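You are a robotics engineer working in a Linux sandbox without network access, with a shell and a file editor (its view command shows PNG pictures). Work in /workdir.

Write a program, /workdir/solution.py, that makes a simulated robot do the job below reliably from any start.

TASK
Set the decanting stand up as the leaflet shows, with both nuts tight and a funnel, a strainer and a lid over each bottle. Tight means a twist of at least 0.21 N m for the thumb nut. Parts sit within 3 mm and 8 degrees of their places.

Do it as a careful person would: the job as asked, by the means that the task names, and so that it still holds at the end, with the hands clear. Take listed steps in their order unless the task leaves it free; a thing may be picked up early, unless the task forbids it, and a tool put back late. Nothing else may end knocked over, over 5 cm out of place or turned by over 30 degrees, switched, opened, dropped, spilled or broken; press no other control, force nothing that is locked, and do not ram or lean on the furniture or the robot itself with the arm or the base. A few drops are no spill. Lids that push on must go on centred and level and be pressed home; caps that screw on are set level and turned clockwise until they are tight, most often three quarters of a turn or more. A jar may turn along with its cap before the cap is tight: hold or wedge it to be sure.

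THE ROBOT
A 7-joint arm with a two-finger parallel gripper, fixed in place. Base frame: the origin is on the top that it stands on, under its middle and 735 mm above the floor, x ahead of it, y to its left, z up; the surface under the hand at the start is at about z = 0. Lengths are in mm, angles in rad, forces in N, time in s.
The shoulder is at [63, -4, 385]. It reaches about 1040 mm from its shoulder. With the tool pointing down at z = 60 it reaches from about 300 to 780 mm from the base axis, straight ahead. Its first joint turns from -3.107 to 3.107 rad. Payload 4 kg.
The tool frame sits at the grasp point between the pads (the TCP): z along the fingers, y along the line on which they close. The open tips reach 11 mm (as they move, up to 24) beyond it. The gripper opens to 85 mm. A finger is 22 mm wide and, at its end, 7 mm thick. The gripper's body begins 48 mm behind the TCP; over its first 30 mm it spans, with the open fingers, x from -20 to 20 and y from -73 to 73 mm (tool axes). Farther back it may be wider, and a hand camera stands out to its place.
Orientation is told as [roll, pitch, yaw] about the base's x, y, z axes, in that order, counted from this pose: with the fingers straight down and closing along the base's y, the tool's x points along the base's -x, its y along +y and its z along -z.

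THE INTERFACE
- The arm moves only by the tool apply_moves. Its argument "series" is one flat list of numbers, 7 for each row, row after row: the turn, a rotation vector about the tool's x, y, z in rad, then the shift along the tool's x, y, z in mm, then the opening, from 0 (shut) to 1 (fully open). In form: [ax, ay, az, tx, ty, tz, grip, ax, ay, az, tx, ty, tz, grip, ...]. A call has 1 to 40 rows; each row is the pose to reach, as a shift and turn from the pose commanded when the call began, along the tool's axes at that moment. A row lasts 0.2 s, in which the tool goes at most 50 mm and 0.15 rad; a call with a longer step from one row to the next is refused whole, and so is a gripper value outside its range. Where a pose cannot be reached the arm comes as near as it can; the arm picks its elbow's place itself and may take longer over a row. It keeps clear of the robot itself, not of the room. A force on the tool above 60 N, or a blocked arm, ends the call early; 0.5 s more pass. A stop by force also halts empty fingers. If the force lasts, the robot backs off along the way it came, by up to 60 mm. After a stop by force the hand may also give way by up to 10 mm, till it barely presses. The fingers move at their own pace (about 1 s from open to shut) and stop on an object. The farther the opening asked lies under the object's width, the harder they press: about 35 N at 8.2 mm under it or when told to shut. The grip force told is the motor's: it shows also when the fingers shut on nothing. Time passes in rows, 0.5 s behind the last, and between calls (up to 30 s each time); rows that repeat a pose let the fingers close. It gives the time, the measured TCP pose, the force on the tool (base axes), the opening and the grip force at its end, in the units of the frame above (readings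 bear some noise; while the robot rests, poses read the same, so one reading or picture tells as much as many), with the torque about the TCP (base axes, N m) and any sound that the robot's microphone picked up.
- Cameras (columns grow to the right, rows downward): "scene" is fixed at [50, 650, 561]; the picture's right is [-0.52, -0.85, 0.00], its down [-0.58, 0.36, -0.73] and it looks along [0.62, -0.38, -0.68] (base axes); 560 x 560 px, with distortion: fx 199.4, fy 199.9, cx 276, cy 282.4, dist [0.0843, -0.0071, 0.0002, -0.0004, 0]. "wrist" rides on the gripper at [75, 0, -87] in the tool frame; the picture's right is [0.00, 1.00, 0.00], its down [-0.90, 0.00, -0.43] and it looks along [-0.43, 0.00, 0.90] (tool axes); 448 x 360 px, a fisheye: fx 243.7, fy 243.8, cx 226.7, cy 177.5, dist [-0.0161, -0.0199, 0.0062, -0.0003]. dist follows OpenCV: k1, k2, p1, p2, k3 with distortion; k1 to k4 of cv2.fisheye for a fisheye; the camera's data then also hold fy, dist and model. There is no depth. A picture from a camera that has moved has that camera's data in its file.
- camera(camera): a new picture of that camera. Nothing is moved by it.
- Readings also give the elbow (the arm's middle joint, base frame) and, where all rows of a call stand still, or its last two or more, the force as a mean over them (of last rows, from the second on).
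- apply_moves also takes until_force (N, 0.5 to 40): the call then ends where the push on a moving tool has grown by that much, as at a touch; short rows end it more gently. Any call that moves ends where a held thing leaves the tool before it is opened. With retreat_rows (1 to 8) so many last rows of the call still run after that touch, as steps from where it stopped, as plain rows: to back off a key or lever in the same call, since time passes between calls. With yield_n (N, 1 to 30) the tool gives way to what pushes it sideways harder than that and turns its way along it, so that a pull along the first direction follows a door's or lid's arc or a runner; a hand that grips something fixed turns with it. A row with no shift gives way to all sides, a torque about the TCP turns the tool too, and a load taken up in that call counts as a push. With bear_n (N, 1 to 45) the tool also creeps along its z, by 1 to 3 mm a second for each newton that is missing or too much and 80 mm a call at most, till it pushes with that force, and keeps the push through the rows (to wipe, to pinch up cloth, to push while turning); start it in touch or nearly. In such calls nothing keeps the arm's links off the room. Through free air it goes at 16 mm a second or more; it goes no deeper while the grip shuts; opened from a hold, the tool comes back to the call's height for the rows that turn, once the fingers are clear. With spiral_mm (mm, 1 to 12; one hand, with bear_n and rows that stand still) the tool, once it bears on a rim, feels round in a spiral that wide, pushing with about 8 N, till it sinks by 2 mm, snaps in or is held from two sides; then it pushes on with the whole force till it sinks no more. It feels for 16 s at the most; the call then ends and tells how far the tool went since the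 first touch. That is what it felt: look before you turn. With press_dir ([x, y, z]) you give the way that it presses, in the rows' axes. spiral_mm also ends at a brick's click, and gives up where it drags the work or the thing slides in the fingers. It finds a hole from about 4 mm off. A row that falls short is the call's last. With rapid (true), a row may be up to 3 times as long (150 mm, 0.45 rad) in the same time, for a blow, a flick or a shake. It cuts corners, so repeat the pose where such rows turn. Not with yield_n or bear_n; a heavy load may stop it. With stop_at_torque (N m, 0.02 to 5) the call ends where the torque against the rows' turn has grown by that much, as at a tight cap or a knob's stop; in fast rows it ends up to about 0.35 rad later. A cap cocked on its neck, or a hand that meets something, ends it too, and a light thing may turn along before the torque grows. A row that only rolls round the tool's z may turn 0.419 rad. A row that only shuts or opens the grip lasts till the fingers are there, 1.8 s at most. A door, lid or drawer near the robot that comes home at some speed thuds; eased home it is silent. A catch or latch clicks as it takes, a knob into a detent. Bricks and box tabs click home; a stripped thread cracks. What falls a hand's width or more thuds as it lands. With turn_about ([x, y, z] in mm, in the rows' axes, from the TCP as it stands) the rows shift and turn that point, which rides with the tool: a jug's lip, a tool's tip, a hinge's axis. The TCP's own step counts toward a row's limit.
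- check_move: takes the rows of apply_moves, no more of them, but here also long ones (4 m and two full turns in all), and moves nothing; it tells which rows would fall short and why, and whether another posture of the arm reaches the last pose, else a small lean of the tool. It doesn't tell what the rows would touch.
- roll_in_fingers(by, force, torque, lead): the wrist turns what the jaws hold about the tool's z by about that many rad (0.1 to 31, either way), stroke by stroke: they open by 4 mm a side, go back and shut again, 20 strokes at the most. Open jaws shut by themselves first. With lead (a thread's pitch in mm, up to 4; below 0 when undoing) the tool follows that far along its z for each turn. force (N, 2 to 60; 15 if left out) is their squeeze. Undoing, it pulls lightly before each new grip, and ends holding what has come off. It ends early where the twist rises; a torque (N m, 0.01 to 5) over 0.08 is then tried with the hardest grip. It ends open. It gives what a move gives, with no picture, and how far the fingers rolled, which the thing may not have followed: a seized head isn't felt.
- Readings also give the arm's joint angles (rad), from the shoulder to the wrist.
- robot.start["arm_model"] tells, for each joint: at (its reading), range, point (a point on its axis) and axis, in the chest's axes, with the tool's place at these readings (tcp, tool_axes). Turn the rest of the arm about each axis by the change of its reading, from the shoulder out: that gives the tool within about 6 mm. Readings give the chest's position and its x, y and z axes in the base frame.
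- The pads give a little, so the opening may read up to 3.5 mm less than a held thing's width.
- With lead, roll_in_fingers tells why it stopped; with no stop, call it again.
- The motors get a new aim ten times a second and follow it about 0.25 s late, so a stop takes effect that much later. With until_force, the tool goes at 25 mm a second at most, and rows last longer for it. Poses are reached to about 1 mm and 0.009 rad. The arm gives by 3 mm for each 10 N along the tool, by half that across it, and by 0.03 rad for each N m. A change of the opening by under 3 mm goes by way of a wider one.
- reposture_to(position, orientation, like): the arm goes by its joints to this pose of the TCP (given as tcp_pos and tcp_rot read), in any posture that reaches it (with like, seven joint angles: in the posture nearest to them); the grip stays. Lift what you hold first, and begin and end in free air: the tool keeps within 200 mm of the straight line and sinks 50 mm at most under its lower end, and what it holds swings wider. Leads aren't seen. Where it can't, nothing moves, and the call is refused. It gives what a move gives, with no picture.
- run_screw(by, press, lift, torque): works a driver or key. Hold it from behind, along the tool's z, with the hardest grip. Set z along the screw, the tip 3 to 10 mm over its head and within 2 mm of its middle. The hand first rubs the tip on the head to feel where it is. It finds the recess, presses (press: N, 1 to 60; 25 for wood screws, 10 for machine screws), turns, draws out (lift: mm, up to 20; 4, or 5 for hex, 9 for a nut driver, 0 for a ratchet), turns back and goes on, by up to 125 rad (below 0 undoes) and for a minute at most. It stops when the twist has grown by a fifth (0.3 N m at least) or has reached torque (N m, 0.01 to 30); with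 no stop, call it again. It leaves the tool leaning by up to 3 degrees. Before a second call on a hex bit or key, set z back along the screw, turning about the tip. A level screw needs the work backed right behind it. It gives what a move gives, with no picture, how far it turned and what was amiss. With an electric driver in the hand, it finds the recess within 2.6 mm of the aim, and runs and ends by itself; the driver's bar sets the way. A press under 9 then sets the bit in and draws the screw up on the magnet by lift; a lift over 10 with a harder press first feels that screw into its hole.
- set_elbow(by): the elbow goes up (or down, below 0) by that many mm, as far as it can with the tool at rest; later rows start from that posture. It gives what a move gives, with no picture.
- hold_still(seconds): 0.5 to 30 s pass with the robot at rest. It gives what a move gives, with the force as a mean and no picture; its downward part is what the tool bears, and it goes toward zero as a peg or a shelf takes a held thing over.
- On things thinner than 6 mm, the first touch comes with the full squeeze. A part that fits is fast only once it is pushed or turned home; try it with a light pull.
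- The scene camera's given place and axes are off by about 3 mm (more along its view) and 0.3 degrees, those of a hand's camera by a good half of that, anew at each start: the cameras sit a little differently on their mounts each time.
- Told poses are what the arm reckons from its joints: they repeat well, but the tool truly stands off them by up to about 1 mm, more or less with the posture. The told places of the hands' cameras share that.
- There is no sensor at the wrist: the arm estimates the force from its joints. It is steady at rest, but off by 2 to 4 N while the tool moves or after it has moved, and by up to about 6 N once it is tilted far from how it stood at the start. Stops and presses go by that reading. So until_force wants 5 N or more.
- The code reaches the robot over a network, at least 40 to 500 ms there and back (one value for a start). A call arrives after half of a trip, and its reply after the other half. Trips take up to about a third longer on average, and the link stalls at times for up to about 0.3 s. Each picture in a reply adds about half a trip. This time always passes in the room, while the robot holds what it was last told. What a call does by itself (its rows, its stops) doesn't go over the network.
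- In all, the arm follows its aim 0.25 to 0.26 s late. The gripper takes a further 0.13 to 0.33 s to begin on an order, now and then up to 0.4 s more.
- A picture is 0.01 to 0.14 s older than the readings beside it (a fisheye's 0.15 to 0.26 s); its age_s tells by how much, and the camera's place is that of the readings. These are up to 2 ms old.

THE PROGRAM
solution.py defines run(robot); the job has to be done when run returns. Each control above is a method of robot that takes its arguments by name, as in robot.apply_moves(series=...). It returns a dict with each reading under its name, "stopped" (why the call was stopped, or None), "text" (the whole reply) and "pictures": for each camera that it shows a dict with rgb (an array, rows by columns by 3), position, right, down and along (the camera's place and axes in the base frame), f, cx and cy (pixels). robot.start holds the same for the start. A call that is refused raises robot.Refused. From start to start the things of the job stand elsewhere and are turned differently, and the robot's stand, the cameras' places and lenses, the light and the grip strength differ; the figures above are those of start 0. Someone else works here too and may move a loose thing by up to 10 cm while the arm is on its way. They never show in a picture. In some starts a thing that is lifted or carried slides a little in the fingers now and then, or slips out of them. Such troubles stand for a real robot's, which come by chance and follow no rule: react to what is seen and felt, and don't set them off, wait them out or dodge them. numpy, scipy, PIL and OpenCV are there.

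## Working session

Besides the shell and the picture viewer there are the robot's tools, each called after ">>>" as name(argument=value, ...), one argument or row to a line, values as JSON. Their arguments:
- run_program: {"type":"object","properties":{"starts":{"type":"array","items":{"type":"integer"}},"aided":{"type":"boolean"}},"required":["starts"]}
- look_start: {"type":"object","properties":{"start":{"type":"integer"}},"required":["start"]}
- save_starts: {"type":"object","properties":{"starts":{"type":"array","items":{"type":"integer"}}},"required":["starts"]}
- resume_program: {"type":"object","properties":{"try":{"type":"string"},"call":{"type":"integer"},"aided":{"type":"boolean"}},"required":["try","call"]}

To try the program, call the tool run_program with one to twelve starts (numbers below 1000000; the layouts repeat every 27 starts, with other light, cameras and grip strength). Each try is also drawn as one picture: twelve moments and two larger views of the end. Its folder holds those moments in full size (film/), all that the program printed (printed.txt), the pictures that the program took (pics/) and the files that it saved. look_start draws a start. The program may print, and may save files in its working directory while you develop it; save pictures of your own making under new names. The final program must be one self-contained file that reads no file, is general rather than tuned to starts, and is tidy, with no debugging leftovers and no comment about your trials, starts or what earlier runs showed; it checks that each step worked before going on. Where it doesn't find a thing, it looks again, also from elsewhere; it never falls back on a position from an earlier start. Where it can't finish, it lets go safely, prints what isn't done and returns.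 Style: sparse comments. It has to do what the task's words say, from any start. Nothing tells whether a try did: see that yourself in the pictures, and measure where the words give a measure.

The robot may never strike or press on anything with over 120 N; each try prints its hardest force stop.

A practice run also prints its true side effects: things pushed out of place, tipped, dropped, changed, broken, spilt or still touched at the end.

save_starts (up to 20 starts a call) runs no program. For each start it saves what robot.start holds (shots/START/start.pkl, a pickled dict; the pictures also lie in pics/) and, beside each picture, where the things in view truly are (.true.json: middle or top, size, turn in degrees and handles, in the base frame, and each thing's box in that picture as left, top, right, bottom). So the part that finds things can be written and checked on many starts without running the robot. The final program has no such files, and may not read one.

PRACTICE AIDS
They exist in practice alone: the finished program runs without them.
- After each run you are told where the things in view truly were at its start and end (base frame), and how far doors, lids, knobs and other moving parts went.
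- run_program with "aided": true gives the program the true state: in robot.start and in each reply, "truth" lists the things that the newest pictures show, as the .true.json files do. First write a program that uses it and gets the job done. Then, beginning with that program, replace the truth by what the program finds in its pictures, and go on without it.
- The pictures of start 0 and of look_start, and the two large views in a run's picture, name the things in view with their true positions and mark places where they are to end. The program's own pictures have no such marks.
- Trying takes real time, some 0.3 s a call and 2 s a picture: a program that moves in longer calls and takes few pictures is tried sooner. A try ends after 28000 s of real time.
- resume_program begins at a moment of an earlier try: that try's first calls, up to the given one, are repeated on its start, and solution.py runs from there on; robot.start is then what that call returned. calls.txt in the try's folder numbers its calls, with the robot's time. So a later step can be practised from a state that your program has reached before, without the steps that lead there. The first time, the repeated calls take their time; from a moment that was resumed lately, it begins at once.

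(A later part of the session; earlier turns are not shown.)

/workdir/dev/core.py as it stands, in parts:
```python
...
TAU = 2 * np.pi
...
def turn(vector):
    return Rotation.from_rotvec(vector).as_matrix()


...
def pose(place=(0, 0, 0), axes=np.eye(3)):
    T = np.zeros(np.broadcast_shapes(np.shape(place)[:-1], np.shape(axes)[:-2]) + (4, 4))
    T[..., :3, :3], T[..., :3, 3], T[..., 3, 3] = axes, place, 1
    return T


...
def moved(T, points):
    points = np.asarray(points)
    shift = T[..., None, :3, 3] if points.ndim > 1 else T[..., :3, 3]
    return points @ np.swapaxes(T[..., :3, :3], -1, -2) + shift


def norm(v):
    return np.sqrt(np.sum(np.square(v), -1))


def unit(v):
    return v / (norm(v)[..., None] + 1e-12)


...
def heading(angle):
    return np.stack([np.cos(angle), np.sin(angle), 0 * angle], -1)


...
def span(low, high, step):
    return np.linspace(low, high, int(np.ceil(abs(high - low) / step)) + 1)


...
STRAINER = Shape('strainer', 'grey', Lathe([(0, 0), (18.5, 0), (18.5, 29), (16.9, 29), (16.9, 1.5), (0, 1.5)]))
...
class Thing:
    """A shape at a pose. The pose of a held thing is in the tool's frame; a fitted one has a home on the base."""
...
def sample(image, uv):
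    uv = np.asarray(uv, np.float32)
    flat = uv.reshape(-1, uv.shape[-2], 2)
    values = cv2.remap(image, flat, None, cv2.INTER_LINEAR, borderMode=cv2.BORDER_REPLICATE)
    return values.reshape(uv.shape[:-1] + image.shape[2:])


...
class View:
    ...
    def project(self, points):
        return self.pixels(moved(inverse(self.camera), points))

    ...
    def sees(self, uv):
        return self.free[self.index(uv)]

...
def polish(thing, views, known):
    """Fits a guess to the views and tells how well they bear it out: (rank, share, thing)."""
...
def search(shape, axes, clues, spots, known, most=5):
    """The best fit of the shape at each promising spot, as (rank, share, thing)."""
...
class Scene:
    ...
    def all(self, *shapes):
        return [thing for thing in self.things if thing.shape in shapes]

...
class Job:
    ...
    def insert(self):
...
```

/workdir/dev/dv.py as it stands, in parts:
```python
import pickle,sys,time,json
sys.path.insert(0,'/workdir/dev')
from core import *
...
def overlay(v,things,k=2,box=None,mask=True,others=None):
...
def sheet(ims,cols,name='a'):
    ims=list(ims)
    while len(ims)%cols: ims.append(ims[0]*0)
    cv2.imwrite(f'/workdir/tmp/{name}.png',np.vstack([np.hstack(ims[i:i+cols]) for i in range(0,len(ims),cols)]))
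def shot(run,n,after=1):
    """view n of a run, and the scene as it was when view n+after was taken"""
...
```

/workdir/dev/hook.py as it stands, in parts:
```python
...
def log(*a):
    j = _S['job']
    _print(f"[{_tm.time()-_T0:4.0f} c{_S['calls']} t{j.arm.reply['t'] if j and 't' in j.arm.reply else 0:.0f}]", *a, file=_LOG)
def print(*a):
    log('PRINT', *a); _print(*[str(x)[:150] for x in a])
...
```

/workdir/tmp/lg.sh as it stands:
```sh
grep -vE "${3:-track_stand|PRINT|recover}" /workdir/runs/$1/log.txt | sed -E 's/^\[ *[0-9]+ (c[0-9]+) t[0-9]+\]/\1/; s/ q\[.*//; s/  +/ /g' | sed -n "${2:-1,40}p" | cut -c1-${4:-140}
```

>>> run_program(
  starts=[108,1121,1123,1048,1073,1065,1101,1113,1039,1036,1070],
  aided=true,
)

```text
start 108: the program ran to its end; ended at 1323 s after 451 calls; force stops 0; side effects: none; picture: runs/038_start108/film.png
truly, at the start (base frame, mm): steel stand base middle [422.0, 105.0, 70.0], turned -44.0 degrees; bottle nest middle [199.0, 157.0, 16.0], turned -45.0 degrees; funnel bar middle [226.0, 247.0, 21.0], turned -45.0 degrees; spacer sleeve middle [334.0, 249.0, 59.0], turned -45.0 degrees; open frosted bottle middle [555.0, -343.0, 40.0], turned 8.0 degrees; cup funnel middle [468.0, -158.0, 39.0], turned -101.0 degrees; strainer cup middle [705.0, -124.0, 23.0], turned -31.0 degrees; dust lid middle [314.0, -95.0, 11.0], turned 133.0 degrees; spacer sleeve middle [291.0, 291.0, 59.0], turned -45.0 degrees; open frosted bottle middle [352.0, 12.0, 40.0], turned -140.0 degrees; cup funnel middle [557.0, -194.0, 39.0], turned 25.0 degrees; strainer cup middle [483.0, -352.0, 15.0], turned -41.0 degrees; dust lid middle [359.0, -177.0, 11.0], turned 56.0 degrees; thumb nut middle [95.0, 281.0, 15.0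], turned -132.0 degrees; thumb nut middle [263.0, 416.0, 7.0], turned -69.0 degrees; second decanting stand parts board middle [583.0, -117.0, 25.0], turned -45.0 degrees
truly, at the end (base frame, mm): steel stand base middle [421.0, 105.0, 70.0], turned -44.0 degrees; bottle nest middle [422.0, 105.0, 18.0], turned -44.0 degrees; funnel bar middle [421.0, 104.0, 120.0], turned -44.0 degrees; spacer sleeve middle [363.0, 161.0, 65.0], turned -109.0 degrees; cup funnel middle [399.0, 126.0, 115.0], turned -94.0 degrees; strainer cup middle [399.0, 126.0, 141.0], turned -25.0 degrees; dust lid middle [399.0, 126.0, 160.0], turned 149.0 degrees; open frosted bottle middle [400.0, 126.0, 54.0], turned -155.0 degrees; cup funnel middle [444.0, 83.0, 115.0], turned 30.0 degrees; dust lid middle [444.0, 83.0, 160.0], turned 152.0 degrees; thumb nut middle [363.0, 162.0, 131.0], turned 74.0 degrees; thumb nut middle [480.0, 48.0, 131.0], turned -103.0 degrees; decanting stand leaflet middle [540.0, 269.0, 133.0], turned -47.0 degrees; second decanting stand parts board middle [583.0, -117.0, 25.0], turned -45.0 degrees; first decanting stand parts board middle [223.0, 244.0, 12.0], turned -45.0 degrees
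The stand is set up.

start 1121: the program ran to its end; ended at 1255 s after 487 calls; force stops 0; side effects: none; picture: runs/038_start1121/film.png
truly, at the start (base frame, mm): steel stand base middle [392.0, 296.0, 70.0], turned -3.0 degrees; bottle nest middle [180.0, 202.0, 16.0], turned 0.0 degrees; funnel bar middle [135.0, 285.0, 21.0], turned 0.0 degrees; spacer sleeve middle [210.0, 362.0, 59.0], turned 0.0 degrees; open frosted bottle middle [405.0, 142.0, 40.0], turned -101.0 degrees; cup funnel middle [570.0, 104.0, 31.0], turned 138.0 degrees; strainer cup middle [437.0, 201.0, 15.0], turned -112.0 degrees; dust lid middle [787.0, 420.0, 15.0], turned -20.0 degrees; spacer sleeve middle [150.0, 362.0, 59.0], turned 0.0 degrees; open frosted bottle middle [591.0, 368.0, 48.0], turned -160.0 degrees; cup funnel middle [740.0, 46.0, 31.0], turned -39.0 degrees; strainer cup middle [665.0, 468.0, 15.0], turned 122.0 degrees; dust lid middle [650.0, 102.0, 11.0], turned 141.0 degrees; thumb nut middle [74.0, 488.0, 7.0], turned -111.0 degrees; thumb nut middle [15.0, 397.0, 12.0], turned 66.0 degrees; decanting stand leaflet middle [374.0, 529.0, 133.0], turned 1.0 degrees
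truly, at the end (base frame, mm): steel stand base middle [392.0, 296.0, 70.0], turned -2.0 degrees; bottle nest middle [393.0, 297.0, 18.0], turned -2.0 degrees; funnel bar middle [391.0, 296.0, 120.0], turned -2.0 degrees; spacer sleeve middle [311.0, 300.0, 65.0], turned -61.0 degrees; open frosted bottle middle [362.0, 298.0, 54.0], turned -94.0 degrees; cup funnel middle [361.0, 298.0, 115.0], turned 156.0 degrees; dust lid middle [423.0, 295.0, 160.0], turned -4.0 degrees; spacer sleeve middle [473.0, 293.0, 65.0], turned -2.0 degrees; open frosted bottle middle [424.0, 296.0, 54.0], turned -163.0 degrees; cup funnel middle [423.0, 295.0, 115.0], turned -12.0 degrees; dust lid middle [360.0, 297.0, 160.0], turned 158.0 degrees; thumb nut middle [474.0, 293.0, 131.0], turned -153.0 degrees; thumb nut middle [310.0, 300.0, 131.0], turned 61.0 degrees; decanting stand leaflet middle [374.0, 529.0, 133.0], turned 1.0 degrees; first decanting stand parts board middle [135.0, 280.0, 12.0], turned 0.0 degrees
The stand is set up.

start 1123: the program ran to its end; ended at 1228 s after 475 calls; force stops 0; side effects: none; picture: runs/038_start1123/film.png
truly, at the start (base frame, mm): steel stand base middle [452.0, 247.0, 70.0], turned -77.0 degrees; bottle nest middle [220.0, 252.0, 16.0], turned 5.0 degrees; funnel bar middle [168.0, 331.0, 21.0], turned 5.0 degrees; spacer sleeve middle [235.0, 414.0, 59.0], turned 5.0 degrees; open frosted bottle middle [633.0, 359.0, 48.0], turned -131.0 degrees; cup funnel middle [788.0, 82.0, 31.0], turned -75.0 degrees; strainer cup middle [735.0, 240.0, 23.0], turned 36.0 degrees; dust lid middle [825.0, 422.0, 16.0], turned 27.0 degrees; spacer sleeve middle [175.0, 409.0, 59.0], turned 5.0 degrees;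 open frosted bottle middle [835.0, 298.0, 40.0], turned 83.0 degrees; cup funnel middle [739.0, 513.0, 31.0], turned -144.0 degrees; strainer cup middle [660.0, 220.0, 23.0], turned 80.0 degrees; dust lid middle [603.0, 138.0, 11.0], turned -143.0 degrees; thumb nut middle [151.0, 543.0, 7.0], turned 49.0 degrees; thumb nut middle [362.0, 396.0, 7.0], turned 66.0 degrees; decanting stand leaflet middle [448.0, 579.0, 133.0], turned 1.0 degrees
truly, at the end (base frame, mm): steel stand base middle [452.0, 247.0, 70.0], turned -76.0 degrees; bottle nest middle [452.0, 248.0, 18.0], turned -76.0 degrees; funnel bar middle [452.0, 248.0, 120.0], turned -77.0 degrees; spacer sleeve middle [471.0, 168.0, 65.0], turned 7.0 degrees; open frosted bottle middle [460.0, 217.0, 54.0], turned -95.0 degrees; cup funnel middle [460.0, 218.0, 115.0], turned -11.0 degrees; strainer cup middle [445.0, 278.0, 141.0], turned -21.0 degrees; dust lid middle [444.0, 278.0, 160.0], turned -1.0 degrees; open frosted bottle middle [445.0, 278.0, 54.0], turned 137.0 degrees; cup funnel middle [445.0, 278.0, 115.0], turned 110.0 degrees; dust lid middle [460.0, 218.0, 160.0], turned -99.0 degrees; thumb nut middle [433.0, 327.0, 131.0], turned -58.0 degrees; thumb nut middle [471.0, 168.0, 131.0], turned 104.0 degrees; second decanting stand parts board middle [695.0, 330.0, 25.0], turned 0.0 degrees; decanting stand leaflet middle [448.0, 579.0, 133.0], turned 1.0 degrees; first decanting stand parts board middle [168.0, 326.0, 12.0], turned 5.0 degrees
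Setback: the fingers did not get round the nest
Setback: the nut could not be turned (it turns too hard, or the strokes slip, at about 0.23 N m)
The stand is set up.

start 1048: the program ran to its end; ended at 1273 s after 500 calls; force stops 0; side effects: none; picture: runs/038_start1048/film.png
truly, at the start (base frame, mm): steel stand base middle [336.0, 313.0, 70.0], turned 52.0 degrees; bottle nest middle [130.0, 252.0, 16.0], turned 0.0 degrees; funnel bar middle [85.0, 335.0, 21.0], turned 0.0 degrees; spacer sleeve middle [160.0, 412.0, 59.0], turned 0.0 degrees; open frosted bottle middle [502.0, 391.0, 48.0], turned 32.0 degrees; cup funnel middle [650.0, 106.0, 31.0], turned -179.0 degrees; strainer cup middle [587.0, 432.0, 23.0], turned -29.0 degrees; dust lid middle [768.0, 222.0, 11.0], turned 124.0 degrees; spacer sleeve middle [100.0, 412.0, 59.0], turned 0.0 degrees; open frosted bottle middle [615.0, 251.0, 48.0], turned -84.0 degrees; cup funnel middle [486.0, 103.0, 31.0], turned -153.0 degrees; strainer cup middle [724.0, 461.0, 15.0], turned 7.0 degrees; dust lid middle [326.0, 130.0, 11.0], turned 80.0 degrees; thumb nut middle [-106.0, 393.0, 7.0], turned 33.0 degrees; thumb nut middle [-21.0, 436.0, 15.0], turned -107.0 degrees
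truly, at the end (base frame, mm): steel stand base middle [336.0, 313.0, 70.0], turned 53.0 degrees; bottle nest middle [336.0, 313.0, 18.0], turned -127.0 degrees; funnel bar middle [335.0, 313.0, 120.0], turned -127.0 degrees; cup funnel middle [354.0, 337.0, 115.0], turned -146.0 degrees; strainer cup middle [316.0, 288.0, 141.0], turned -16.0 degrees; dust lid middle [354.0, 337.0, 160.0], turned 157.0 degrees; cup funnel middle [317.0, 288.0, 115.0], turned -111.0 degrees; dust lid middle [316.0, 287.0, 160.0], turned 102.0 degrees; thumb nut middle [385.0, 378.0, 131.0], turned -81.0 degrees; thumb nut middle [286.0, 247.0, 131.0], turned 180.0 degrees; decanting stand leaflet middle [317.0, 584.0, 133.0], turned -1.0 degrees; first decanting stand parts board middle [85.0, 330.0, 12.0], turned 0.0 degrees; second decanting stand parts board middle [595.0, 330.0, 25.0], turned 0.0 degrees
Setback: the fingers did not get round the nest
Setback: the nut slipped out of the fingers
The stand is set up.

start 1073: the program ran to its end; ended at 1238 s after 476 calls; force stops 0; side effects: none; picture: runs/038_start1073/film.png
truly, at the start (base frame, mm): steel stand base middle [391.0, 258.0, 70.0], turned 89.0 degrees; bottle nest middle [180.0, 252.0, 16.0], turned 0.0 degrees; funnel bar middle [135.0, 335.0, 21.0], turned 0.0 degrees; spacer sleeve middle [210.0, 412.0, 59.0], turned 0.0 degrees; open frosted bottle middle [485.0, 318.0, 40.0], turned -165.0 degrees; cup funnel middle [299.0, 249.0, 31.0], turned 101.0 degrees; strainer cup middle [867.0, 329.0, 15.0], turned -119.0 degrees; dust lid middle [332.0, 414.0, 11.0], turned 159.0 degrees; spacer sleeve middle [150.0, 412.0, 59.0], turned 0.0 degrees; open frosted bottle middle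 [647.0, 434.0, 48.0], turned -6.0 degrees; cup funnel middle [487.0, 182.0, 31.0], turned -6.0 degrees; strainer cup middle [690.0, 194.0, 19.0], turned 55.0 degrees; dust lid middle [450.0, 414.0, 11.0], turned 59.0 degrees; thumb nut middle [93.0, 495.0, 7.0], turned 126.0 degrees; thumb nut middle [-41.0, 390.0, 7.0], turned -68.0 degrees; decanting stand leaflet middle [378.0, 565.0, 133.0], turned 0.0 degrees
truly, at the end (base frame, mm): steel stand base middle [391.0, 258.0, 70.0], turned 89.0 degrees; bottle nest middle [391.0, 258.0, 18.0], turned -91.0 degrees; funnel bar middle [391.0, 258.0, 120.0], turned -92.0 degrees; spacer sleeve middle [389.0, 176.0, 65.0], turned 0.0 degrees; open frosted bottle middle [390.0, 227.0, 54.0], turned -146.0 degrees; cup funnel middle [390.0, 228.0, 115.0], turned 130.0 degrees; dust lid middle [390.0, 227.0, 160.0], turned -142.0 degrees; open frosted bottle middle [392.0, 289.0, 54.0], turned 54.0 degrees; cup funnel middle [392.0, 289.0, 115.0], turned 35.0 degrees; dust lid middle [392.0, 289.0, 160.0], turned 56.0 degrees; thumb nut middle [389.0, 176.0, 131.0], turned 20.0 degrees; thumb nut middle [393.0, 340.0, 131.0], turned -167.0 degrees; decanting stand leaflet middle [378.0, 565.0, 133.0], turned 0.0 degrees; second decanting stand parts board middle [660.0, 327.0, 25.0], turned -3.0 degrees; first decanting stand parts board middle [135.0, 330.0, 12.0], turned 0.0 degrees
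The stand is set up.

start 1065: the program ran to its end; ended at 1339 s after 526 calls; force stops 0; side effects: none; picture: runs/038_start1065/film.png
truly, at the start (base frame, mm): steel stand base middle [375.0, 300.0, 70.0], turned 0.0 degrees; bottle nest middle [180.0, 202.0, 16.0], turned 0.0 degrees; funnel bar middle [135.0, 285.0, 21.0], turned 0.0 degrees; spacer sleeve middle [210.0, 362.0, 59.0], turned 0.0 degrees; open frosted bottle middle [798.0, 304.0, 14.0], turned 84.0 degrees; cup funnel middle [539.0, 332.0, 39.0], turned 101.0 degrees; strainer cup middle [772.0, 174.0, 20.0], turned 50.0 degrees; dust lid middle [375.0, 175.0, 11.0], turned 133.0 degrees; spacer sleeve middle [150.0, 362.0, 59.0], turned 0.0 degrees; open frosted bottle middle [471.0, 385.0, 40.0], turned 85.0 degrees; cup funnel middle [664.0, 113.0, 31.0], turned -120.0 degrees; strainer cup middle [523.0, 194.0, 23.0], turned 121.0 degrees; dust lid middle [645.0, 229.0, 19.0], turned -31.0 degrees; thumb nut middle [43.0, 381.0, 15.0], turned 169.0 degrees; thumb nut middle [87.0, 481.0, 7.0], turned -161.0 degrees
truly, at the end (base frame, mm): steel stand base middle [375.0, 300.0, 70.0], turned 0.0 degrees; bottle nest middle [375.0, 300.0, 18.0], turned 0.0 degrees; funnel bar middle [376.0, 300.0, 120.0], turned 0.0 degrees; spacer sleeve middle [294.0, 300.0, 65.0], turned -59.0 degrees; open frosted bottle middle [406.0, 300.0, 54.0], turned -105.0 degrees; cup funnel middle [344.0, 300.0, 115.0], turned 91.0 degrees; strainer cup middle [406.0, 300.0, 141.0], turned 86.0 degrees; dust lid middle [344.0, 301.0, 160.0], turned 124.0 degrees; spacer sleeve middle [457.0, 300.0, 65.0], turned 1.0 degrees; open frosted bottle middle [344.0, 300.0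, 54.0], turned 65.0 degrees; cup funnel middle [407.0, 300.0, 115.0], turned -100.0 degrees; dust lid middle [406.0, 300.0, 160.0], turned -40.0 degrees; thumb nut middle [293.0, 300.0, 131.0], turned 56.0 degrees; thumb nut middle [457.0, 300.0, 131.0], turned 100.0 degrees; decanting stand leaflet middle [362.0, 527.0, 133.0], turned 2.0 degrees; first decanting stand parts board middle [135.0, 280.0, 12.0], turned 0.0 degrees
The stand is set up.

start 1101: the program ran to its end; ended at 2815 s after 1697 calls; force stops 0; side effects: none; picture: runs/038_start1101/film.png
truly, at the start (base frame, mm): steel stand base middle [332.0, 249.0, 70.0], turned 83.0 degrees; bottle nest middle [217.0, 213.0, 8.0], turned 102.0 degrees; funnel bar middle [35.0, 335.0, 21.0], turned 0.0 degrees; spacer sleeve middle [110.0, 412.0, 59.0], turned 0.0 degrees; open frosted bottle middle [476.0, 260.0, 48.0], turned 81.0 degrees; cup funnel middle [488.0, 160.0, 31.0], turned -8.0 degrees; strainer cup middle [556.0, 215.0, 21.0], turned -128.0 degrees; dust lid middle [215.0, 314.0, 11.0], turned -176.0 degrees; spacer sleeve middle [50.0, 412.0, 59.0], turned 0.0 degrees; open frosted bottle middle [690.0, 179.0, 40.0], turned -52.0 degrees; cup funnel middle [646.0, 413.0, 39.0], turned 127.0 degrees; strainer cup middle [566.0, 365.0, 23.0], turned -171.0 degrees; dust lid middle [549.0, 466.0, 15.0], turned 98.0 degrees; thumb nut middle [-45.0, 507.0, 7.0], turned -151.0 degrees; thumb nut middle [-134.0, 348.0, 7.0], turned -2.0 degrees
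truly, at the end (base frame, mm): steel stand base middle [332.0, 249.0, 70.0], turned 82.0 degrees; bottle nest middle [332.0, 250.0, 18.0], turned 82.0 degrees; funnel bar middle [332.0, 250.0, 120.0], turned -98.0 degrees; spacer sleeve middle [320.0, 169.0, 65.0], turned -7.0 degrees; open frosted bottle middle [337.0, 281.0, 54.0], turned 93.0 degrees; cup funnel middle [329.0, 219.0, 115.0], turned 32.0 degrees; strainer cup middle [330.0, 220.0, 141.0], turned 152.0 degrees; dust lid middle [600.0, 99.0, 11.0], turned 179.0 degrees; spacer sleeve middle [343.0, 331.0, 65.0], turned -78.0 degrees; open frosted bottle middle [328.0, 219.0, 54.0], turned -10.0 degrees; cup funnel middle [336.0, 281.0, 115.0], turned 139.0 degrees; strainer cup middle [337.0, 281.0, 141.0], turned -169.0 degrees; dust lid middle [549.0, 466.0, 15.0], turned 98.0 degrees; thumb nut middle [343.0, 330.0, 131.0], turned 56.0 degrees; thumb nut middle [321.0, 168.0, 131.0], turned 29.0 degrees; second decanting stand parts board middle [534.0, 338.0, 25.0], turned 0.0 degrees
Setback: the strainer slipped out of the fingers
Setback: the lid does not go in
Setback: the lid does not go in
Setback: the lid does not go in
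Setback: the lid is not seated
Setback: the lid is not seated
Setback: the lid does not go in
Setback: the lid does not go in
Setback: the lid does not go in
Stopped, as the lid does not go in.
Not done: fit a lid, fit a lid.

start 1113: the program ran to its end; ended at 1196 s after 466 calls; force stops 0; side effects: none; picture: runs/038_start1113/film.png
truly, at the start (base frame, mm): steel stand base middle [263.0, 297.0, 70.0], turned 113.0 degrees; bottle nest middle [-92.0, 383.0, 16.0], turned 101.0 degrees; funnel bar middle [-15.0, 285.0, 21.0], turned 0.0 degrees; spacer sleeve middle [60.0, 362.0, 59.0], turned 0.0 degrees; open frosted bottle middle [586.0, 436.0, 14.0], turned -172.0 degrees; cup funnel middle [570.0, 106.0, 31.0], turned 62.0 degrees; strainer cup middle [355.0, 67.0, 15.0], turned 17.0 degrees; dust lid middle [185.0, 124.0, 11.0], turned -57.0 degrees; spacer sleeve middle [0.0, 362.0, 59.0], turned 0.0 degrees; open frosted bottle middle [666.0, 209.0, 40.0], turned 146.0 degrees; cup funnel middle [520.0, 236.0, 39.0], turned -107.0 degrees; strainer cup middle [399.0, 377.0, 23.0], turned -119.0 degrees; dust lid middle [675.0, 334.0, 11.0], turned 3.0 degrees; thumb nut middle [-204.0, 323.0, 7.0], turned -144.0 degrees; thumb nut middle [146.0, 265.0, 7.0], turned -59.0 degrees; decanting stand leaflet middle [224.0, 520.0, 133.0], turned 0.0 degrees
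truly, at the end (base frame, mm): steel stand base middle [263.0, 297.0, 70.0], turned 113.0 degrees; bottle nest middle [263.0, 297.0, 18.0], turned 113.0 degrees; funnel bar middle [263.0, 297.0, 120.0], turned -68.0 degrees; spacer sleeve middle [294.0, 222.0, 65.0], turned 3.0 degrees; open frosted bottle middle [252.0, 325.0, 54.0], turned 139.0 degrees; cup funnel middle [251.0, 326.0, 115.0], turned 124.0 degrees; strainer cup middle [251.0, 326.0, 141.0], turned 69.0 degrees; dust lid middle [275.0, 268.0, 160.0], turned 45.0 degrees; spacer sleeve middle [232.0, 373.0, 65.0], turned -87.0 degrees; open frosted bottle middle [275.0, 268.0, 54.0], turned -151.0 degrees; cup funnel middle [275.0, 268.0, 115.0], turned -54.0 degrees; strainer cup middle [275.0, 268.0, 141.0], turned -87.0 degrees; dust lid middle [252.0, 326.0, 160.0], turned 5.0 degrees; thumb nut middle [231.0, 372.0, 131.0], turned 105.0 degrees; thumb nut middle [294.0, 221.0, 131.0], turned -77.0 degrees; decanting stand leaflet middle [224.0, 520.0, 133.0], turned 0.0 degrees
The stand is set up.

start 1039: the program ran to its end; ended at 1293 s after 464 calls; force stops 0; side effects: none; picture: runs/038_start1039/film.png
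truly, at the start (base frame, mm): steel stand base middle [347.0, 144.0, 70.0], turned -162.0 degrees; bottle nest middle [141.0, 232.0, 16.0], turned -44.0 degrees; funnel bar middle [165.0, 323.0, 21.0], turned -44.0 degrees; spacer sleeve middle [273.0, 327.0, 59.0], turned -44.0 degrees; open frosted bottle middle [661.0, 33.0, 40.0], turned 11.0 degrees; cup funnel middle [546.0, 4.0, 23.0], turned -34.0 degrees; strainer cup middle [371.0, -165.0, 15.0], turned -93.0 degrees; dust lid middle [454.0, 82.0, 15.0], turned 32.0 degrees; spacer sleeve middle [229.0, 369.0, 59.0], turned -44.0 degrees; open frosted bottle middle [691.0, -125.0, 40.0], turned 149.0 degrees; cup funnel middle [238.0, -35.0, 31.0], turned 174.0 degrees; strainer cup middle [604.0, -107.0, 23.0], turned 133.0 degrees; dust lid middle [416.0, -52.0, 19.0], turned 35.0 degrees; thumb nut middle [14.0, 401.0, 7.0], turned 125.0 degrees; thumb nut middle [109.0, 525.0, 7.0], turned -26.0 degrees; decanting stand leaflet middle [537.0, 288.0, 133.0], turned -44.0 degrees
truly, at the end (base frame, mm): steel stand base middle [347.0, 144.0, 70.0], turned -162.0 degrees; bottle nest middle [347.0, 145.0, 18.0], turned -162.0 degrees; funnel bar middle [347.0, 145.0, 120.0], turned 17.0 degrees; spacer sleeve middle [268.0, 120.0, 65.0], turned -87.0 degrees; open frosted bottle middle [318.0, 135.0, 54.0], turned 29.0 degrees; cup funnel middle [376.0, 154.0, 115.0], turned 125.0 degrees; strainer cup middle [318.0, 136.0, 141.0], turned -46.0 degrees; dust lid middle [318.0, 136.0, 160.0], turned 128.0 degrees; spacer sleeve middle [425.0, 169.0, 65.0], turned -76.0 degrees; open frosted bottle middle [376.0, 154.0, 54.0], turned -173.0 degrees; cup funnel middle [318.0, 136.0, 115.0], turned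 -119.0 degrees; strainer cup middle [376.0, 154.0, 141.0], turned 170.0 degrees; dust lid middle [377.0, 155.0, 160.0], turned 72.0 degrees; thumb nut middle [425.0, 169.0, 131.0], turned 30.0 degrees; thumb nut middle [269.0, 120.0, 131.0], turned -129.0 degrees; decanting stand leaflet middle [537.0, 288.0, 133.0], turned -44.0 degrees
The stand is set up.

start 1036: the program ran to its end; ended at 2041 s after 1325 calls; force stops 0; side effects: none; picture: runs/038_start1036/film.png
truly, at the start (base frame, mm): steel stand base middle [356.0, -24.0, 70.0], turned 47.0 degrees; bottle nest middle [199.0, 86.0, 16.0], turned -45.0 degrees; funnel bar middle [226.0, 177.0, 21.0], turned -45.0 degrees; spacer sleeve middle [334.0, 178.0, 59.0], turned -45.0 degrees; open frosted bottle middle [411.0, -108.0, 40.0], turned 43.0 degrees; cup funnel middle [406.0, -207.0, 17.0], turned 80.0 degrees; strainer cup middle [376.0, -342.0, 15.0], turned -153.0 degrees; dust lid middle [458.0, -380.0, 11.0], turned -151.0 degrees; spacer sleeve middle [291.0, 221.0, 59.0], turned -45.0 degrees; open frosted bottle middle [706.0, -335.0, 40.0], turned 175.0 degrees; cup funnel middle [711.0, -185.0, 39.0], turned 175.0 degrees; strainer cup middle [751.0, -18.0, 15.0], turned 122.0 degrees; dust lid middle [625.0, -226.0, 19.0], turned 28.0 degrees; thumb nut middle [437.0, 90.0, 7.0], turned -152.0 degrees; thumb nut middle [296.0, 347.0, 7.0], turned 45.0 degrees; decanting stand leaflet middle [566.0, 175.0, 133.0], turned -43.0 degrees
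truly, at the end (base frame, mm): steel stand base middle [355.0, -24.0, 70.0], turned 46.0 degrees; bottle nest middle [354.0, -24.0, 18.0], turned -134.0 degrees; funnel bar middle [355.0, -24.0, 120.0], turned -134.0 degrees; spacer sleeve middle [298.0, -83.0, 65.0], turned -38.0 degrees; open frosted bottle middle [333.0, -46.0, 54.0], turned 88.0 degrees; cup funnel middle [406.0, -207.0, 17.0], turned 80.0 degrees; strainer cup middle [376.0, -342.0, 15.0], turned -153.0 degrees; dust lid middle [458.0, -380.0, 11.0], turned -151.0 degrees; spacer sleeve middle [411.0, 36.0, 65.0], turned -128.0 degrees; open frosted bottle middle [375.0, -2.0, 54.0], turned -118.0 degrees; cup funnel middle [711.0, -185.0, 39.0], turned 175.0 degrees; strainer cup middle [751.0, -18.0, 15.0], turned 122.0 degrees; dust lid middle [625.0, -226.0, 19.0], turned 28.0 degrees; thumb nut middle [298.0, -83.0, 131.0], turned 104.0 degrees; thumb nut middle [266.0, 359.0, 7.0], turned 82.0 degrees; first decanting stand parts board middle [223.0, 173.0, 12.0], turned -45.0 degrees
Setback: the nut slipped out of the fingers
Setback: the nut slipped out of the fingers
Setback: the nut could not be made out
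Setback: the nut could not be made out
Setback: the nut could not be made out
Setback: the nut could not be made out
Setback: the nut could not be made out
Setback: the nut could not be made out
Setback: the nut could not be made out
Stopped, as the nut could not be made out.
Not done: fit a nut, fit a funnel, fit a funnel, fit a strainer, fit a strainer, fit a lid, fit a lid, tighten a nut.

start 1070: the program ran to its end; ended at 1231 s after 475 calls; force stops 0; side effects: none; picture: runs/038_start1070/film.png
truly, at the start (base frame, mm): steel stand base middle [431.0, 221.0, 70.0], turned -130.0 degrees; bottle nest middle [108.0, 450.0, 15.0], turned 55.0 degrees; funnel bar middle [185.0, 335.0, 21.0], turned 0.0 degrees; spacer sleeve middle [260.0, 412.0, 59.0], turned 0.0 degrees; open frosted bottle middle [450.0, 387.0, 40.0], turned -166.0 degrees; cup funnel middle [823.0, 437.0, 31.0], turned 178.0 degrees; strainer cup middle [668.0, 267.0, 23.0], turned 74.0 degrees; dust lid middle [659.0, 45.0, 11.0], turned 146.0 degrees; spacer sleeve middle [200.0, 412.0, 59.0], turned 0.0 degrees; open frosted bottle middle [539.0, 332.0, 14.0], turned 45.0 degrees; cup funnel middle [783.0, 208.0, 31.0], turned -111.0 degrees; strainer cup middle [805.0, 335.0, 23.0], turned 101.0 degrees; dust lid middle [588.0, 219.0, 19.0], turned 53.0 degrees; thumb nut middle [28.0, 285.0, 7.0], turned -6.0 degrees; thumb nut middle [314.0, 429.0, 8.0], turned -165.0 degrees; second decanting stand parts board middle [695.0, 330.0, 25.0], turned 0.0 degrees
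truly, at the end (base frame, mm): steel stand base middle [431.0, 221.0, 70.0], turned -130.0 degrees; bottle nest middle [430.0, 221.0, 18.0], turned 50.0 degrees; funnel bar middle [431.0, 221.0, 120.0], turned -130.0 degrees; spacer sleeve middle [378.0, 159.0, 65.0], turned -19.0 degrees; open frosted bottle middle [411.0, 197.0, 54.0], turned -177.0 degrees; cup funnel middle [451.0, 245.0, 115.0], turned -162.0 degrees; strainer cup middle [411.0, 198.0, 141.0], turned 94.0 degrees; dust lid middle [450.0, 244.0, 160.0], turned 166.0 degrees; spacer sleeve middle [483.0, 284.0, 65.0], turned -59.0 degrees; open frosted bottle middle [450.0, 245.0, 54.0], turned -72.0 degrees; cup funnel middle [411.0, 198.0, 115.0], turned -62.0 degrees; dust lid middle [411.0, 199.0, 160.0], turned 73.0 degrees; thumb nut middle [483.0, 284.0, 131.0], turned -103.0 degrees; thumb nut middle [378.0, 158.0, 131.0], turned 169.0 degrees; first decanting stand parts board middle [185.0, 330.0, 12.0], turned 0.0 degrees; decanting stand leaflet middle [495.0, 575.0, 133.0], turned -2.0 degrees
The stand is set up.
```

```bash
cd /workdir; sh tmp/lg.sh 038_start1101 '1,900' 'PRINT|track_stand|set_elbow|recover|check_move' 150 | grep -A42 "SETBACK the strainer slipped"
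```

```text
c362 install strainer SETBACK the strainer slipped out of the fingers
c362 lose strainer@[ 0.1 -0. 29.8] [354.6 228. 210.9] -> None 
c372 measure strainer@[387. 192.4 18.4]T89 [v95 v96] -> True strainer@[387. 192.1 18.3]T89 0.66
c380 take strainer@[387. 192.1 18.3]T89 [v95 v96] plan2.0 -> None tool [408. 181.7 56. ]t46 o36.8 lean45
c381 weigh_up v98 -> None [-18.1 -0.2 36.9]t45 0.45 [-0.3 -0.2 0.1]
c384 weigh_up v99 -> None [-18.8 -0.1 37. ]t45 0.41 [-1.1 -0.1 0.1]
c389 set_aside -> None 
c393 measure strainer@[600. 100. 14.5] [v100 v101] -> True strainer@[601.6 100.5 14.2] 0.46
c401 take strainer@[601.6 100.5 14.2] [v100 v101] plan0.4 -> None tool [601.4 100.9 69.7]t0 o36.8 lean0
c404 weigh_up v103 -> None [-0.6 -0. 44.5]t0 0.52 [-0.4 -0. 0.2]
c406 feel_in [327.4 219.6 170.5]t0 20 3 -> True strainer -0.1 err [0. 0.2 0.1]
c413 at_home strainer@[326.9 219.2 140.5] [v104 v105] -> True strainer@[328. 219.4 140.5] 0.52[ 1.1 0.2 -0. ] 0.52[ 1.2 0.2 -0.6]
c413 install strainer -> None 
c417 measure strainer@[564.8 364.3 22.5] [v106 v107] -> True strainer@[565.6 365.4 22.8] 0.61
c425 take strainer@[565.6 365.4 22.8] [v106 v107] plan0.6 -> None tool [565.5 365.5 77.7]t0 o36.8 lean0
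c428 weigh_up v109 -> None [-0.2 0. 45. ]t0 0.75 [0.1 0. 0.3]
c430 feel_in [336. 280.5 171. ]t0 20 3 -> True strainer 0.3 err [ 0.3 0.5 -0.3]
c437 at_home strainer@[335.8 280.5 140.5] [v110 v111] -> True strainer@[336.5 280.4 140.5] 0.67[ 0.8 -0.2 0.1] 0.71[ 0.9 -1.1 -1.8]
c437 install strainer -> None 
c441 measure lid@[215.4 314.1 11. ] [v112 v113] -> True lid@[215.1 314. 10.7] 0.69
c449 take lid@[215.1 314. 10.7] [v112 v113] plan1.0 -> None tool [214.6 314. 60.6]t0 o13.6 lean0
c452 weigh_up v115 -> None [ 0.2 -0.2 36.4]t0 0.56 [-0.2 -0.2 0.2]
c487 feel_in [327.3 218.8 185.4]t0 6 3 -> False lid 5.4 5.4 5.4 5.4 5.4 5.5 5.5 5.5 5.5 5.4 5.4 5.4 5.4 5.4 5.6 5.6 5.3 5.3 err [-2.5 0.3 -5.2]
c489 weigh_up v116 -> None [ 0.1 -0.1 36.4]t0 0.54 [-0.3 -0.1 0.2]
c524 feel_in [327.2 218.9 185.4]t0 6 3.45 -> False lid 5.2 5.2 5.6 5.6 5.5 5.5 5.2 5.2 5.4 5.4 5.5 5.5 5.3 5.3 5.4 5.4 5.4 5.4 err [-2.5 0.3 -5.4]
c526 weigh_up v117 -> None [ 0.1 -0.1 36.4]t0 0.54 [-0.3 -0.1 0.2]
c561 feel_in [327.3 219.2 185.4]t0 6 3.90 -> False lid 5.4 5.2 5.4 5.4 5.4 5.4 5.5 5.5 5.5 5.3 5.4 5.5 5.4 5.4 5.5 5.4 5.2 5.3 err [-2.6 -0. -5.3]
c563 weigh_up v118 -> None [ 0.1 -0.1 36.4]t0 0.56 [-0.3 -0.1 0.2]
c598 feel_in [327. 219.2 185.4]t0 6 3.90 -> False lid 5.4 5.4 5.3 5.3 5.4 5.3 5.3 5.2 5.5 5.4 5.4 5.3 5.1 5.1 5.5 5.4 5.4 5.4 err [-2.4 0.4 -5.4]
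c599 install lid SETBACK the lid does not go in
c600 weigh_up v119 -> None [ 0.1 -0.1 36.4]t0 0.54 [-0.3 -0.1 0.2]
c603 weigh_up v120 -> None [-0.4 -0. 40.5]t0 0.60 SLID
c608 set_aside -> None 
c615 measure lid@[600. 100. 11.] [v121 v122] -> True lid@[601. 100.3 10.7] 0.77
c623 take lid@[601. 100.3 10.7] [v121 v122] plan0.2 -> None tool [600.6 100.4 60.4]t0 o13.6 lean0
c626 weigh_up v124 -> None [ 0. -0.1 36. ]t0 0.53 [-0. -0.1 0.2]
c661 feel_in [327.3 219.4 185. ]t0 6 3 -> False lid 5.9 5.8 5.8 5.8 5.7 6.1 5.4 5.7 5.9 5.6 5.7 5.9 5.7 5.7 5.7 5.6 5.9 6.1 err [-2.9 -0.2 -6.1]
c663 weigh_up v125 -> None [-0. -0.1 36. ]t0 0.53 [-0.1 -0.1 0.2]
c698 feel_in [327.5 219.4 185. ]t0 6 3.45 -> False lid 5.7 5.7 5.7 5.8 5.9 5.6 5.8 5.8 5.5 5.5 5.8 5.8 5.6 5.7 5.8 5.8 5.8 5.8 err [-2.3 -0.3 -5.8]
c700 weigh_up v126 -> None [-0.1 -0.1 36. ]t0 0.53 [-0.1 -0.1 0.2]
c735 feel_in [327.3 219.5 185. ]t0 6 3.90 -> False lid 5.8 5.8 5.5 5.5 5.7 5.7 5.8 5.9 5.8 5.7 5.8 5.9 5.8 5.8 5.7 5.8 5.7 5.7 err [-2.3 0. -5.7]
c737 weigh_up v127 -> None [-0. -0.1 36. ]t0 0.54 [-0.1 -0.1 0.2]
c772 feel_in [327.1 219.8 185. ]t0 6 3.90 -> False lid 5.7 5.7 5.5 5.5 5.7 5.7 5.8 5.8 5.8 5.8 5.6 5.6 8.6 8.5 8.4 8.4 8.3 8.3 err [-2.8 0.1 -8.3]
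```

```bash
cd /workdir && sh tmp/lg.sh 038_start1036 '1,900' 'PRINT|track_stand|set_elbow|recover|check_move|lose' 130 | grep -B2 -A14 "SETBACK the nut slipped" | tail -32
```

```text
c227 measure nut@[443.6 98.1 7. ] [v65 v66] -> True nut@[443.7 97.6 6.9] 0.74
c235 take nut@[443.7 97.6 6.9] [v65 v66] plan3.2 -> None tool [444.2 94.6 53.2]t11 o27.8 lean11
c238 weigh_up v68 -> None [ 8.7 -0. 27.5]t11 0.66 [-0.2 -0. 0.1]
c240 feel_in [295.1 -85.3 159.6]t11 8 3 -> True nut 0.1 err [ 0.1 0.4 -0.1]
c247 at_home nut@[297.9 -83.4 138. ] [v69 v70] -> True nut@[298.6 -83.5 138. ] 0.62[ 0.7 -0.1 0. ] 0.63[ 0.9 -0.1 0.4]
c247 install nut -> None 
c253 roll_in_fingers 12.008 [299.1, -83.5, 154.6] 42.2 None 
c255 roll_in_fingers 12.008 [298.4, -83.6, 152.6] 42.2 None 
c257 roll_in_fingers 12.008 [298.2, -83.3, 150.0] 42.2 None 
c259 roll_in_fingers 2.234 [298.9, -83.8, 149.2] 42.2 the twist at the wrist rose to the torque asked for 
c261 roll_in_fingers 0.017 [299.1, -83.8, 149.7] 42.2 the twist at the wrist rose to the torque asked for 
c262 roll_in_fingers 0.105 [300.2, -83.7, 149.1] 42.2 the twist at the wrist rose to the torque asked for 
c268 at_home nut@[297.2 -82.4 131. ] [v72 v73] -> True nut@[297.9 -82.5 131. ] 0.62[ 0.7 -0.1 0.1] 0.62[ 0.9 -0.2 1.2]
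c268 tighten nut@[298.6 -83.5 138. ] -> None 
--
c282 apply_moves stopped in row 8: the held thing left the tool; the commanded pose is [292.7, 284.2, 155.3] F [-1.0, -0.1, -0.6]
c282 travel short [410.2 36.4 192.6]t0 [292.7 284.2 155.3]t0 356 [1.103, 0.559, 0.305, 2.121, -0.342, 0.501, 0.246]
c282 install nut SETBACK the nut slipped out of the fingers
c292 measure nut@[265.1 357.8 6.9] [v79 v80] -> False nut@[265.1 357.8 6.9] 0.53
c320 measure nut@[264.6 357.9 7.8]T176 [v93 v94] -> False nut@[264.6 357.9 7.8]T176 0.53
c361 measure nut@[264.6 358. 7.3]T178 [v113 v114] -> False nut@[264.6 358. 7.3]T178 0.51
c401 measure nut@[265. 357.6 6.4] [v133 v134] -> False nut@[265. 357.6 6.4] 0.53
c401 install nut SETBACK the nut could not be made out
c445 measure nut@[265.5 355.1 8.2]T9 [v153 v154] -> False nut@[265.5 355.1 8.2]T9 0.27
c473 measure nut@[264.7 357.7 7.7]T176 [v167 v168] -> False nut@[264.7 357.7 7.7]T176 0.47
c514 measure nut@[265.1 357.4 6.7] [v187 v188] -> False nut@[265.1 357.4 6.7] 0.48
c554 measure nut@[264.6 357.8 6.5] [v207 v208] -> False nut@[264.6 357.8 6.5] 0.51
c554 install nut SETBACK the nut could not be made out
c598 measure nut@[264.8 357.1 7.4]T178 [v227 v228] -> False nut@[264.8 357.1 7.4]T178 0.43
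c626 measure nut@[264.7 357.7 7.8]T176 [v241 v242] -> False nut@[264.7 357.7 7.8]T176 0.43
c667 measure nut@[264.8 357.4 6.8] [v261 v262] -> False nut@[264.8 357.4 6.8] 0.51
c707 measure nut@[264.9 357.8 6.5] [v281 v282] -> False nut@[264.9 357.8 6.5] 0.52
```

```bash
cd /workdir && cat > tmp/ov3.py <<'E'
import sys; sys.path.insert(0,'/workdir/dev')
from dv import *
ims=[]
for run,n,at in eval(sys.argv[1]):
    v,S=shot(run,n,1); ims.append(overlay(v,[],3,(np.array(at,float),40),False,S.things)); cv2.putText(ims[-1],str(n),(4,16),0,.5,(0,255,255),1)
sheet(ims,int(sys.argv[2]))
E
python3 tmp/ov3.py "[('038_start1101',n,a) for n,a in [(95,(387,192,18)),(96,(387,192,18)),(100,(601,100,14)),(101,(601,100,14)),(104,(330,220,141)),(106,(565,365,22)),(107,(565,365,22)),(110,(336,280,141))]]+[('038_start1036',n,(265,358,7)) for n in (79,80)]" 5; grep -n "STRAINER = " -A3 src/b_shapes.py;  grep -n "^LID = " -A2 src/b_shapes.py; grep -n "^FUNNEL = " -A2 src/b_shapes.py
```

```text
174:STRAINER = Shape('strainer', 'grey', Lathe([(0, 0), (18.5, 0), (18.5, 29), (16.9, 29), (16.9, 1.5), (0, 1.5)]))
175-LID = Shape('lid', 'blue', Lathe([(0, 0), (16, 0), (16, 7), (20, 7), (20, 10), (7, 10), (7, 22), (0, 22)]))
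176-SLAB = Plate(120, 115, 0, 0, BOARD_TOP, step=6)
177-PEG_BOARD = Shape('board', 'wood', SLAB, *(tube(3.5, 0, 8, 24, at=(x, 82)) for x in (15, 75)),
175:LID = Shape('lid', 'blue', Lathe([(0, 0), (16, 0), (16, 7), (20, 7), (20, 10), (7, 10), (7, 22), (0, 22)]))
176-SLAB = Plate(120, 115, 0, 0, BOARD_TOP, step=6)
177-PEG_BOARD = Shape('board', 'wood', SLAB, *(tube(3.5, 0, 8, 24, at=(x, 82)) for x in (15, 75)),
172:FUNNEL = Shape('funnel', 'grey', Lathe([(3.5, 0), (5, 0), (5, 28), (13, 40), (21.5, 40), (21.5, 62), (19.3, 62),
173-                                        (19.3, 42), (12, 42), (3.5, 28)]))
174-STRAINER = Shape('strainer', 'grey', Lathe([(0, 0), (18.5, 0), (18.5, 29), (16.9, 29), (16.9, 1.5), (0, 1.5)]))
```

View /workdir/tmp/a.png

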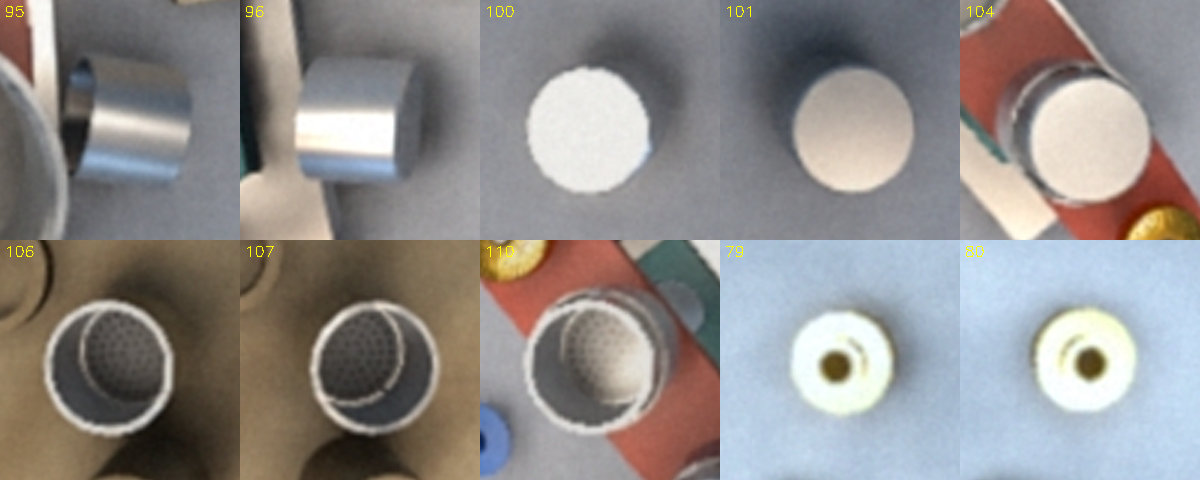

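```bash
cd /workdir && cat > tmp/ds.py <<'E'
import sys,re,glob,os; sys.path.insert(0,'/workdir/dev')
from dv import *
def items(name,what='measure',runs=('02','03','04')):
    for f in sorted(sum((glob.glob(f'/workdir/runs/{r}*/log.txt') for r in runs),[])):
        run=f.split('/')[-2]
        for l in open(f):
            m=re.search(what+r' '+name+r'@.*\[v(\d+) v(\d+)\] -> True '+name+r'@\[([^\]]*)\](T\d+)?',l)
            if m: yield run,int(m[1]),int(m[2]),np.array(m[3].split(),float),int((m[4] or 'T0')[1:])
def get(run,a,b,c,shape):
    va,_=shot(run,a,2); vb,S=shot(run,b,1); vb.mount=va.mount
    ts=[t for t in S.all(shape) if not t.held and norm(t.centre-c)<3]
    return [va,vb],S,(ts[0] if ts else None)
E
cat > tmp/st1.py <<'E'
import sys; sys.path.insert(0,'/workdir/tmp')
from ds import *
I=list(items('strainer')); print(len(I),sum(i[4]>30 for i in I)); ims=[]
for run,a,b,c,t in I:
    if t>30:
        V,S,th=get(run,a,b,c,STRAINER)
        if th is None: continue
        O=[x for x in S.things if x is not th]
        r=[polish(Thing(STRAINER,T),V,O) for T in (th.T,th.T@pose(29*Z,turn(np.pi*X)))]
        print(len(ims)//2,run,a,t,*[f'{x[0]:.1f}/{x[1]:.2f}' for x in r])
        for v in V:
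            im=overlay(v,[],2,(th.centre,36),False); p=(v.project(moved(th.T,36*Z))-v.project(th.centre))*2+72; cv2.circle(im,tuple(map(int,p)),3,(0,0,255),-1); cv2.putText(im,str(len(ims)//2),(2,12),0,.4,(0,255,255),1); ims.append(im)
sheet(ims,10)
E
OPENBLAS_NUM_THREADS=1 python3 tmp/st1.py
```

```text
149 4
0 029_start119 160 91 16.4/0.72 13.6/0.69
1 029_start119 165 90 12.0/0.62 14.5/0.61
2 029_start125 122 90 17.5/0.75 15.8/0.72
3 038_start1101 95 89 14.8/0.66 13.7/0.63
```

View /workdir/tmp/a.png

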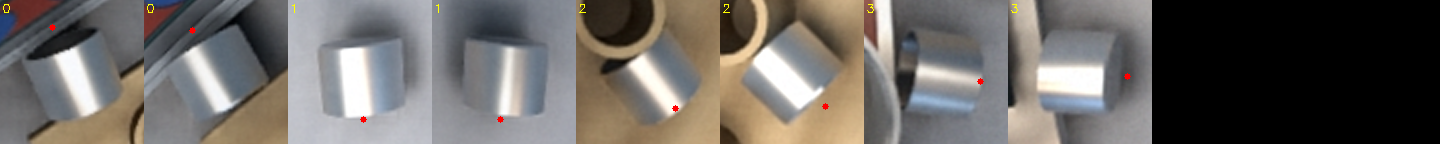

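```bash
cd /workdir && cat > tmp/st2.py <<'E'
import sys; sys.path.insert(0,'/workdir/tmp')
from ds import *
def faces(T,V):
    out=[]
    for v in V:
        for z,sg in ((0,-1),(29,1)):
            c=moved(T,z*Z); cos=sg*unit(v.eye-c)@T[:3,2]
            if cos>.12:
                r=span(12,19.5,.5); uv=v.project(moved(T,z*Z+r[:,None,None]*heading(span(0,TAU,.2))))
                L=np.log(sample(v.smooth,uv).sum(-1)+18); ok=v.sees(uv).all(0)
                if ok.sum()>8: out.append((sg,cos,np.median((L[r>16.4].max(0)-L[r<15.1].min(0))[ok])))
    return out
R=[]
for what in ('measure','at_home'):
  for run,a,b,c,t in items('strainer',what):
    V,S,th=get(run,a,b,c,STRAINER)
    if th is None: continue
    f=faces(th.T,V)
    if t>30: print(run,a,t,np.array(f).round(2).tolist())
    else: R.append((np.mean([x[2] for x in f]),what,run,a,t,[round(x[2],2) for x in f]))
R.sort(key=lambda r:r[0]); print(len(R))
for r in R[:22]: print(round(r[0],2),*r[1:])
print(np.percentile([r[0] for r in R],[10,25,50,75,100]))
E
OPENBLAS_NUM_THREADS=1 python3 tmp/st2.py | sed 's/np.float[0-9]*//g'
```

```text
029_start119 160 91 [[1.0, 0.19, 1.04]]
029_start119 165 90 []
029_start125 122 90 [[-1.0, 0.24, 0.06]]
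038_start1101 95 89 [[-1.0, 0.23, 0.55], [1.0, 0.19, 0.18]]
201
-0.07 measure 038_start1101 100 0 [(-0.07), (-0.07)]
-0.07 at_home 038_start1101 104 0 [(-0.09), (-0.05)]
0.43 measure 020_start10 100 0 [(0.37), (0.48)]
0.5 at_home 038_start108 94 0 [(0.48), (0.52)]
0.5 measure 021_start42 102 0 [(0.44), (0.57)]
0.51 at_home 038_start1073 106 0 [(0.4), (0.61)]
0.51 measure 020_start26 124 0 [(0.5), (0.52)]
0.52 measure 021_start29 90 16 [(0.48), (0.55)]
0.52 at_home 038_start108 100 0 [(0.48), (0.57)]
0.54 at_home 038_start1073 95 0 [(0.44), (0.65)]
0.57 measure 021_start36 117 0 [(0.19), (0.95)]
0.57 measure 020_start26 129 0 [(0.58), (0.57)]
0.58 at_home 029_start125 133 0 [(0.71), (0.44)]
0.59 measure 021_start41 109 7 [(0.54), (0.65)]
0.6 at_home 024_start82 106 0 [(0.67), (0.53)]
0.6 at_home 024_start102 94 0 [(0.67), (0.53)]
0.61 at_home 029_start125 150 0 [(0.75), (0.47)]
0.61 measure 021_start41 103 5 [(0.67), (0.55)]
0.61 at_home 024_start82 95 0 [(0.66), (0.55)]
0.61 measure 021_start41 115 7 [(0.65), (0.56)]
0.61 measure 021_start41 107 7 [(0.66), (0.57)]
0.62 measure 021_start41 113 7 [(0.57), (0.66)]
[0.61 0.72 0.82 0.89 1.16]
```

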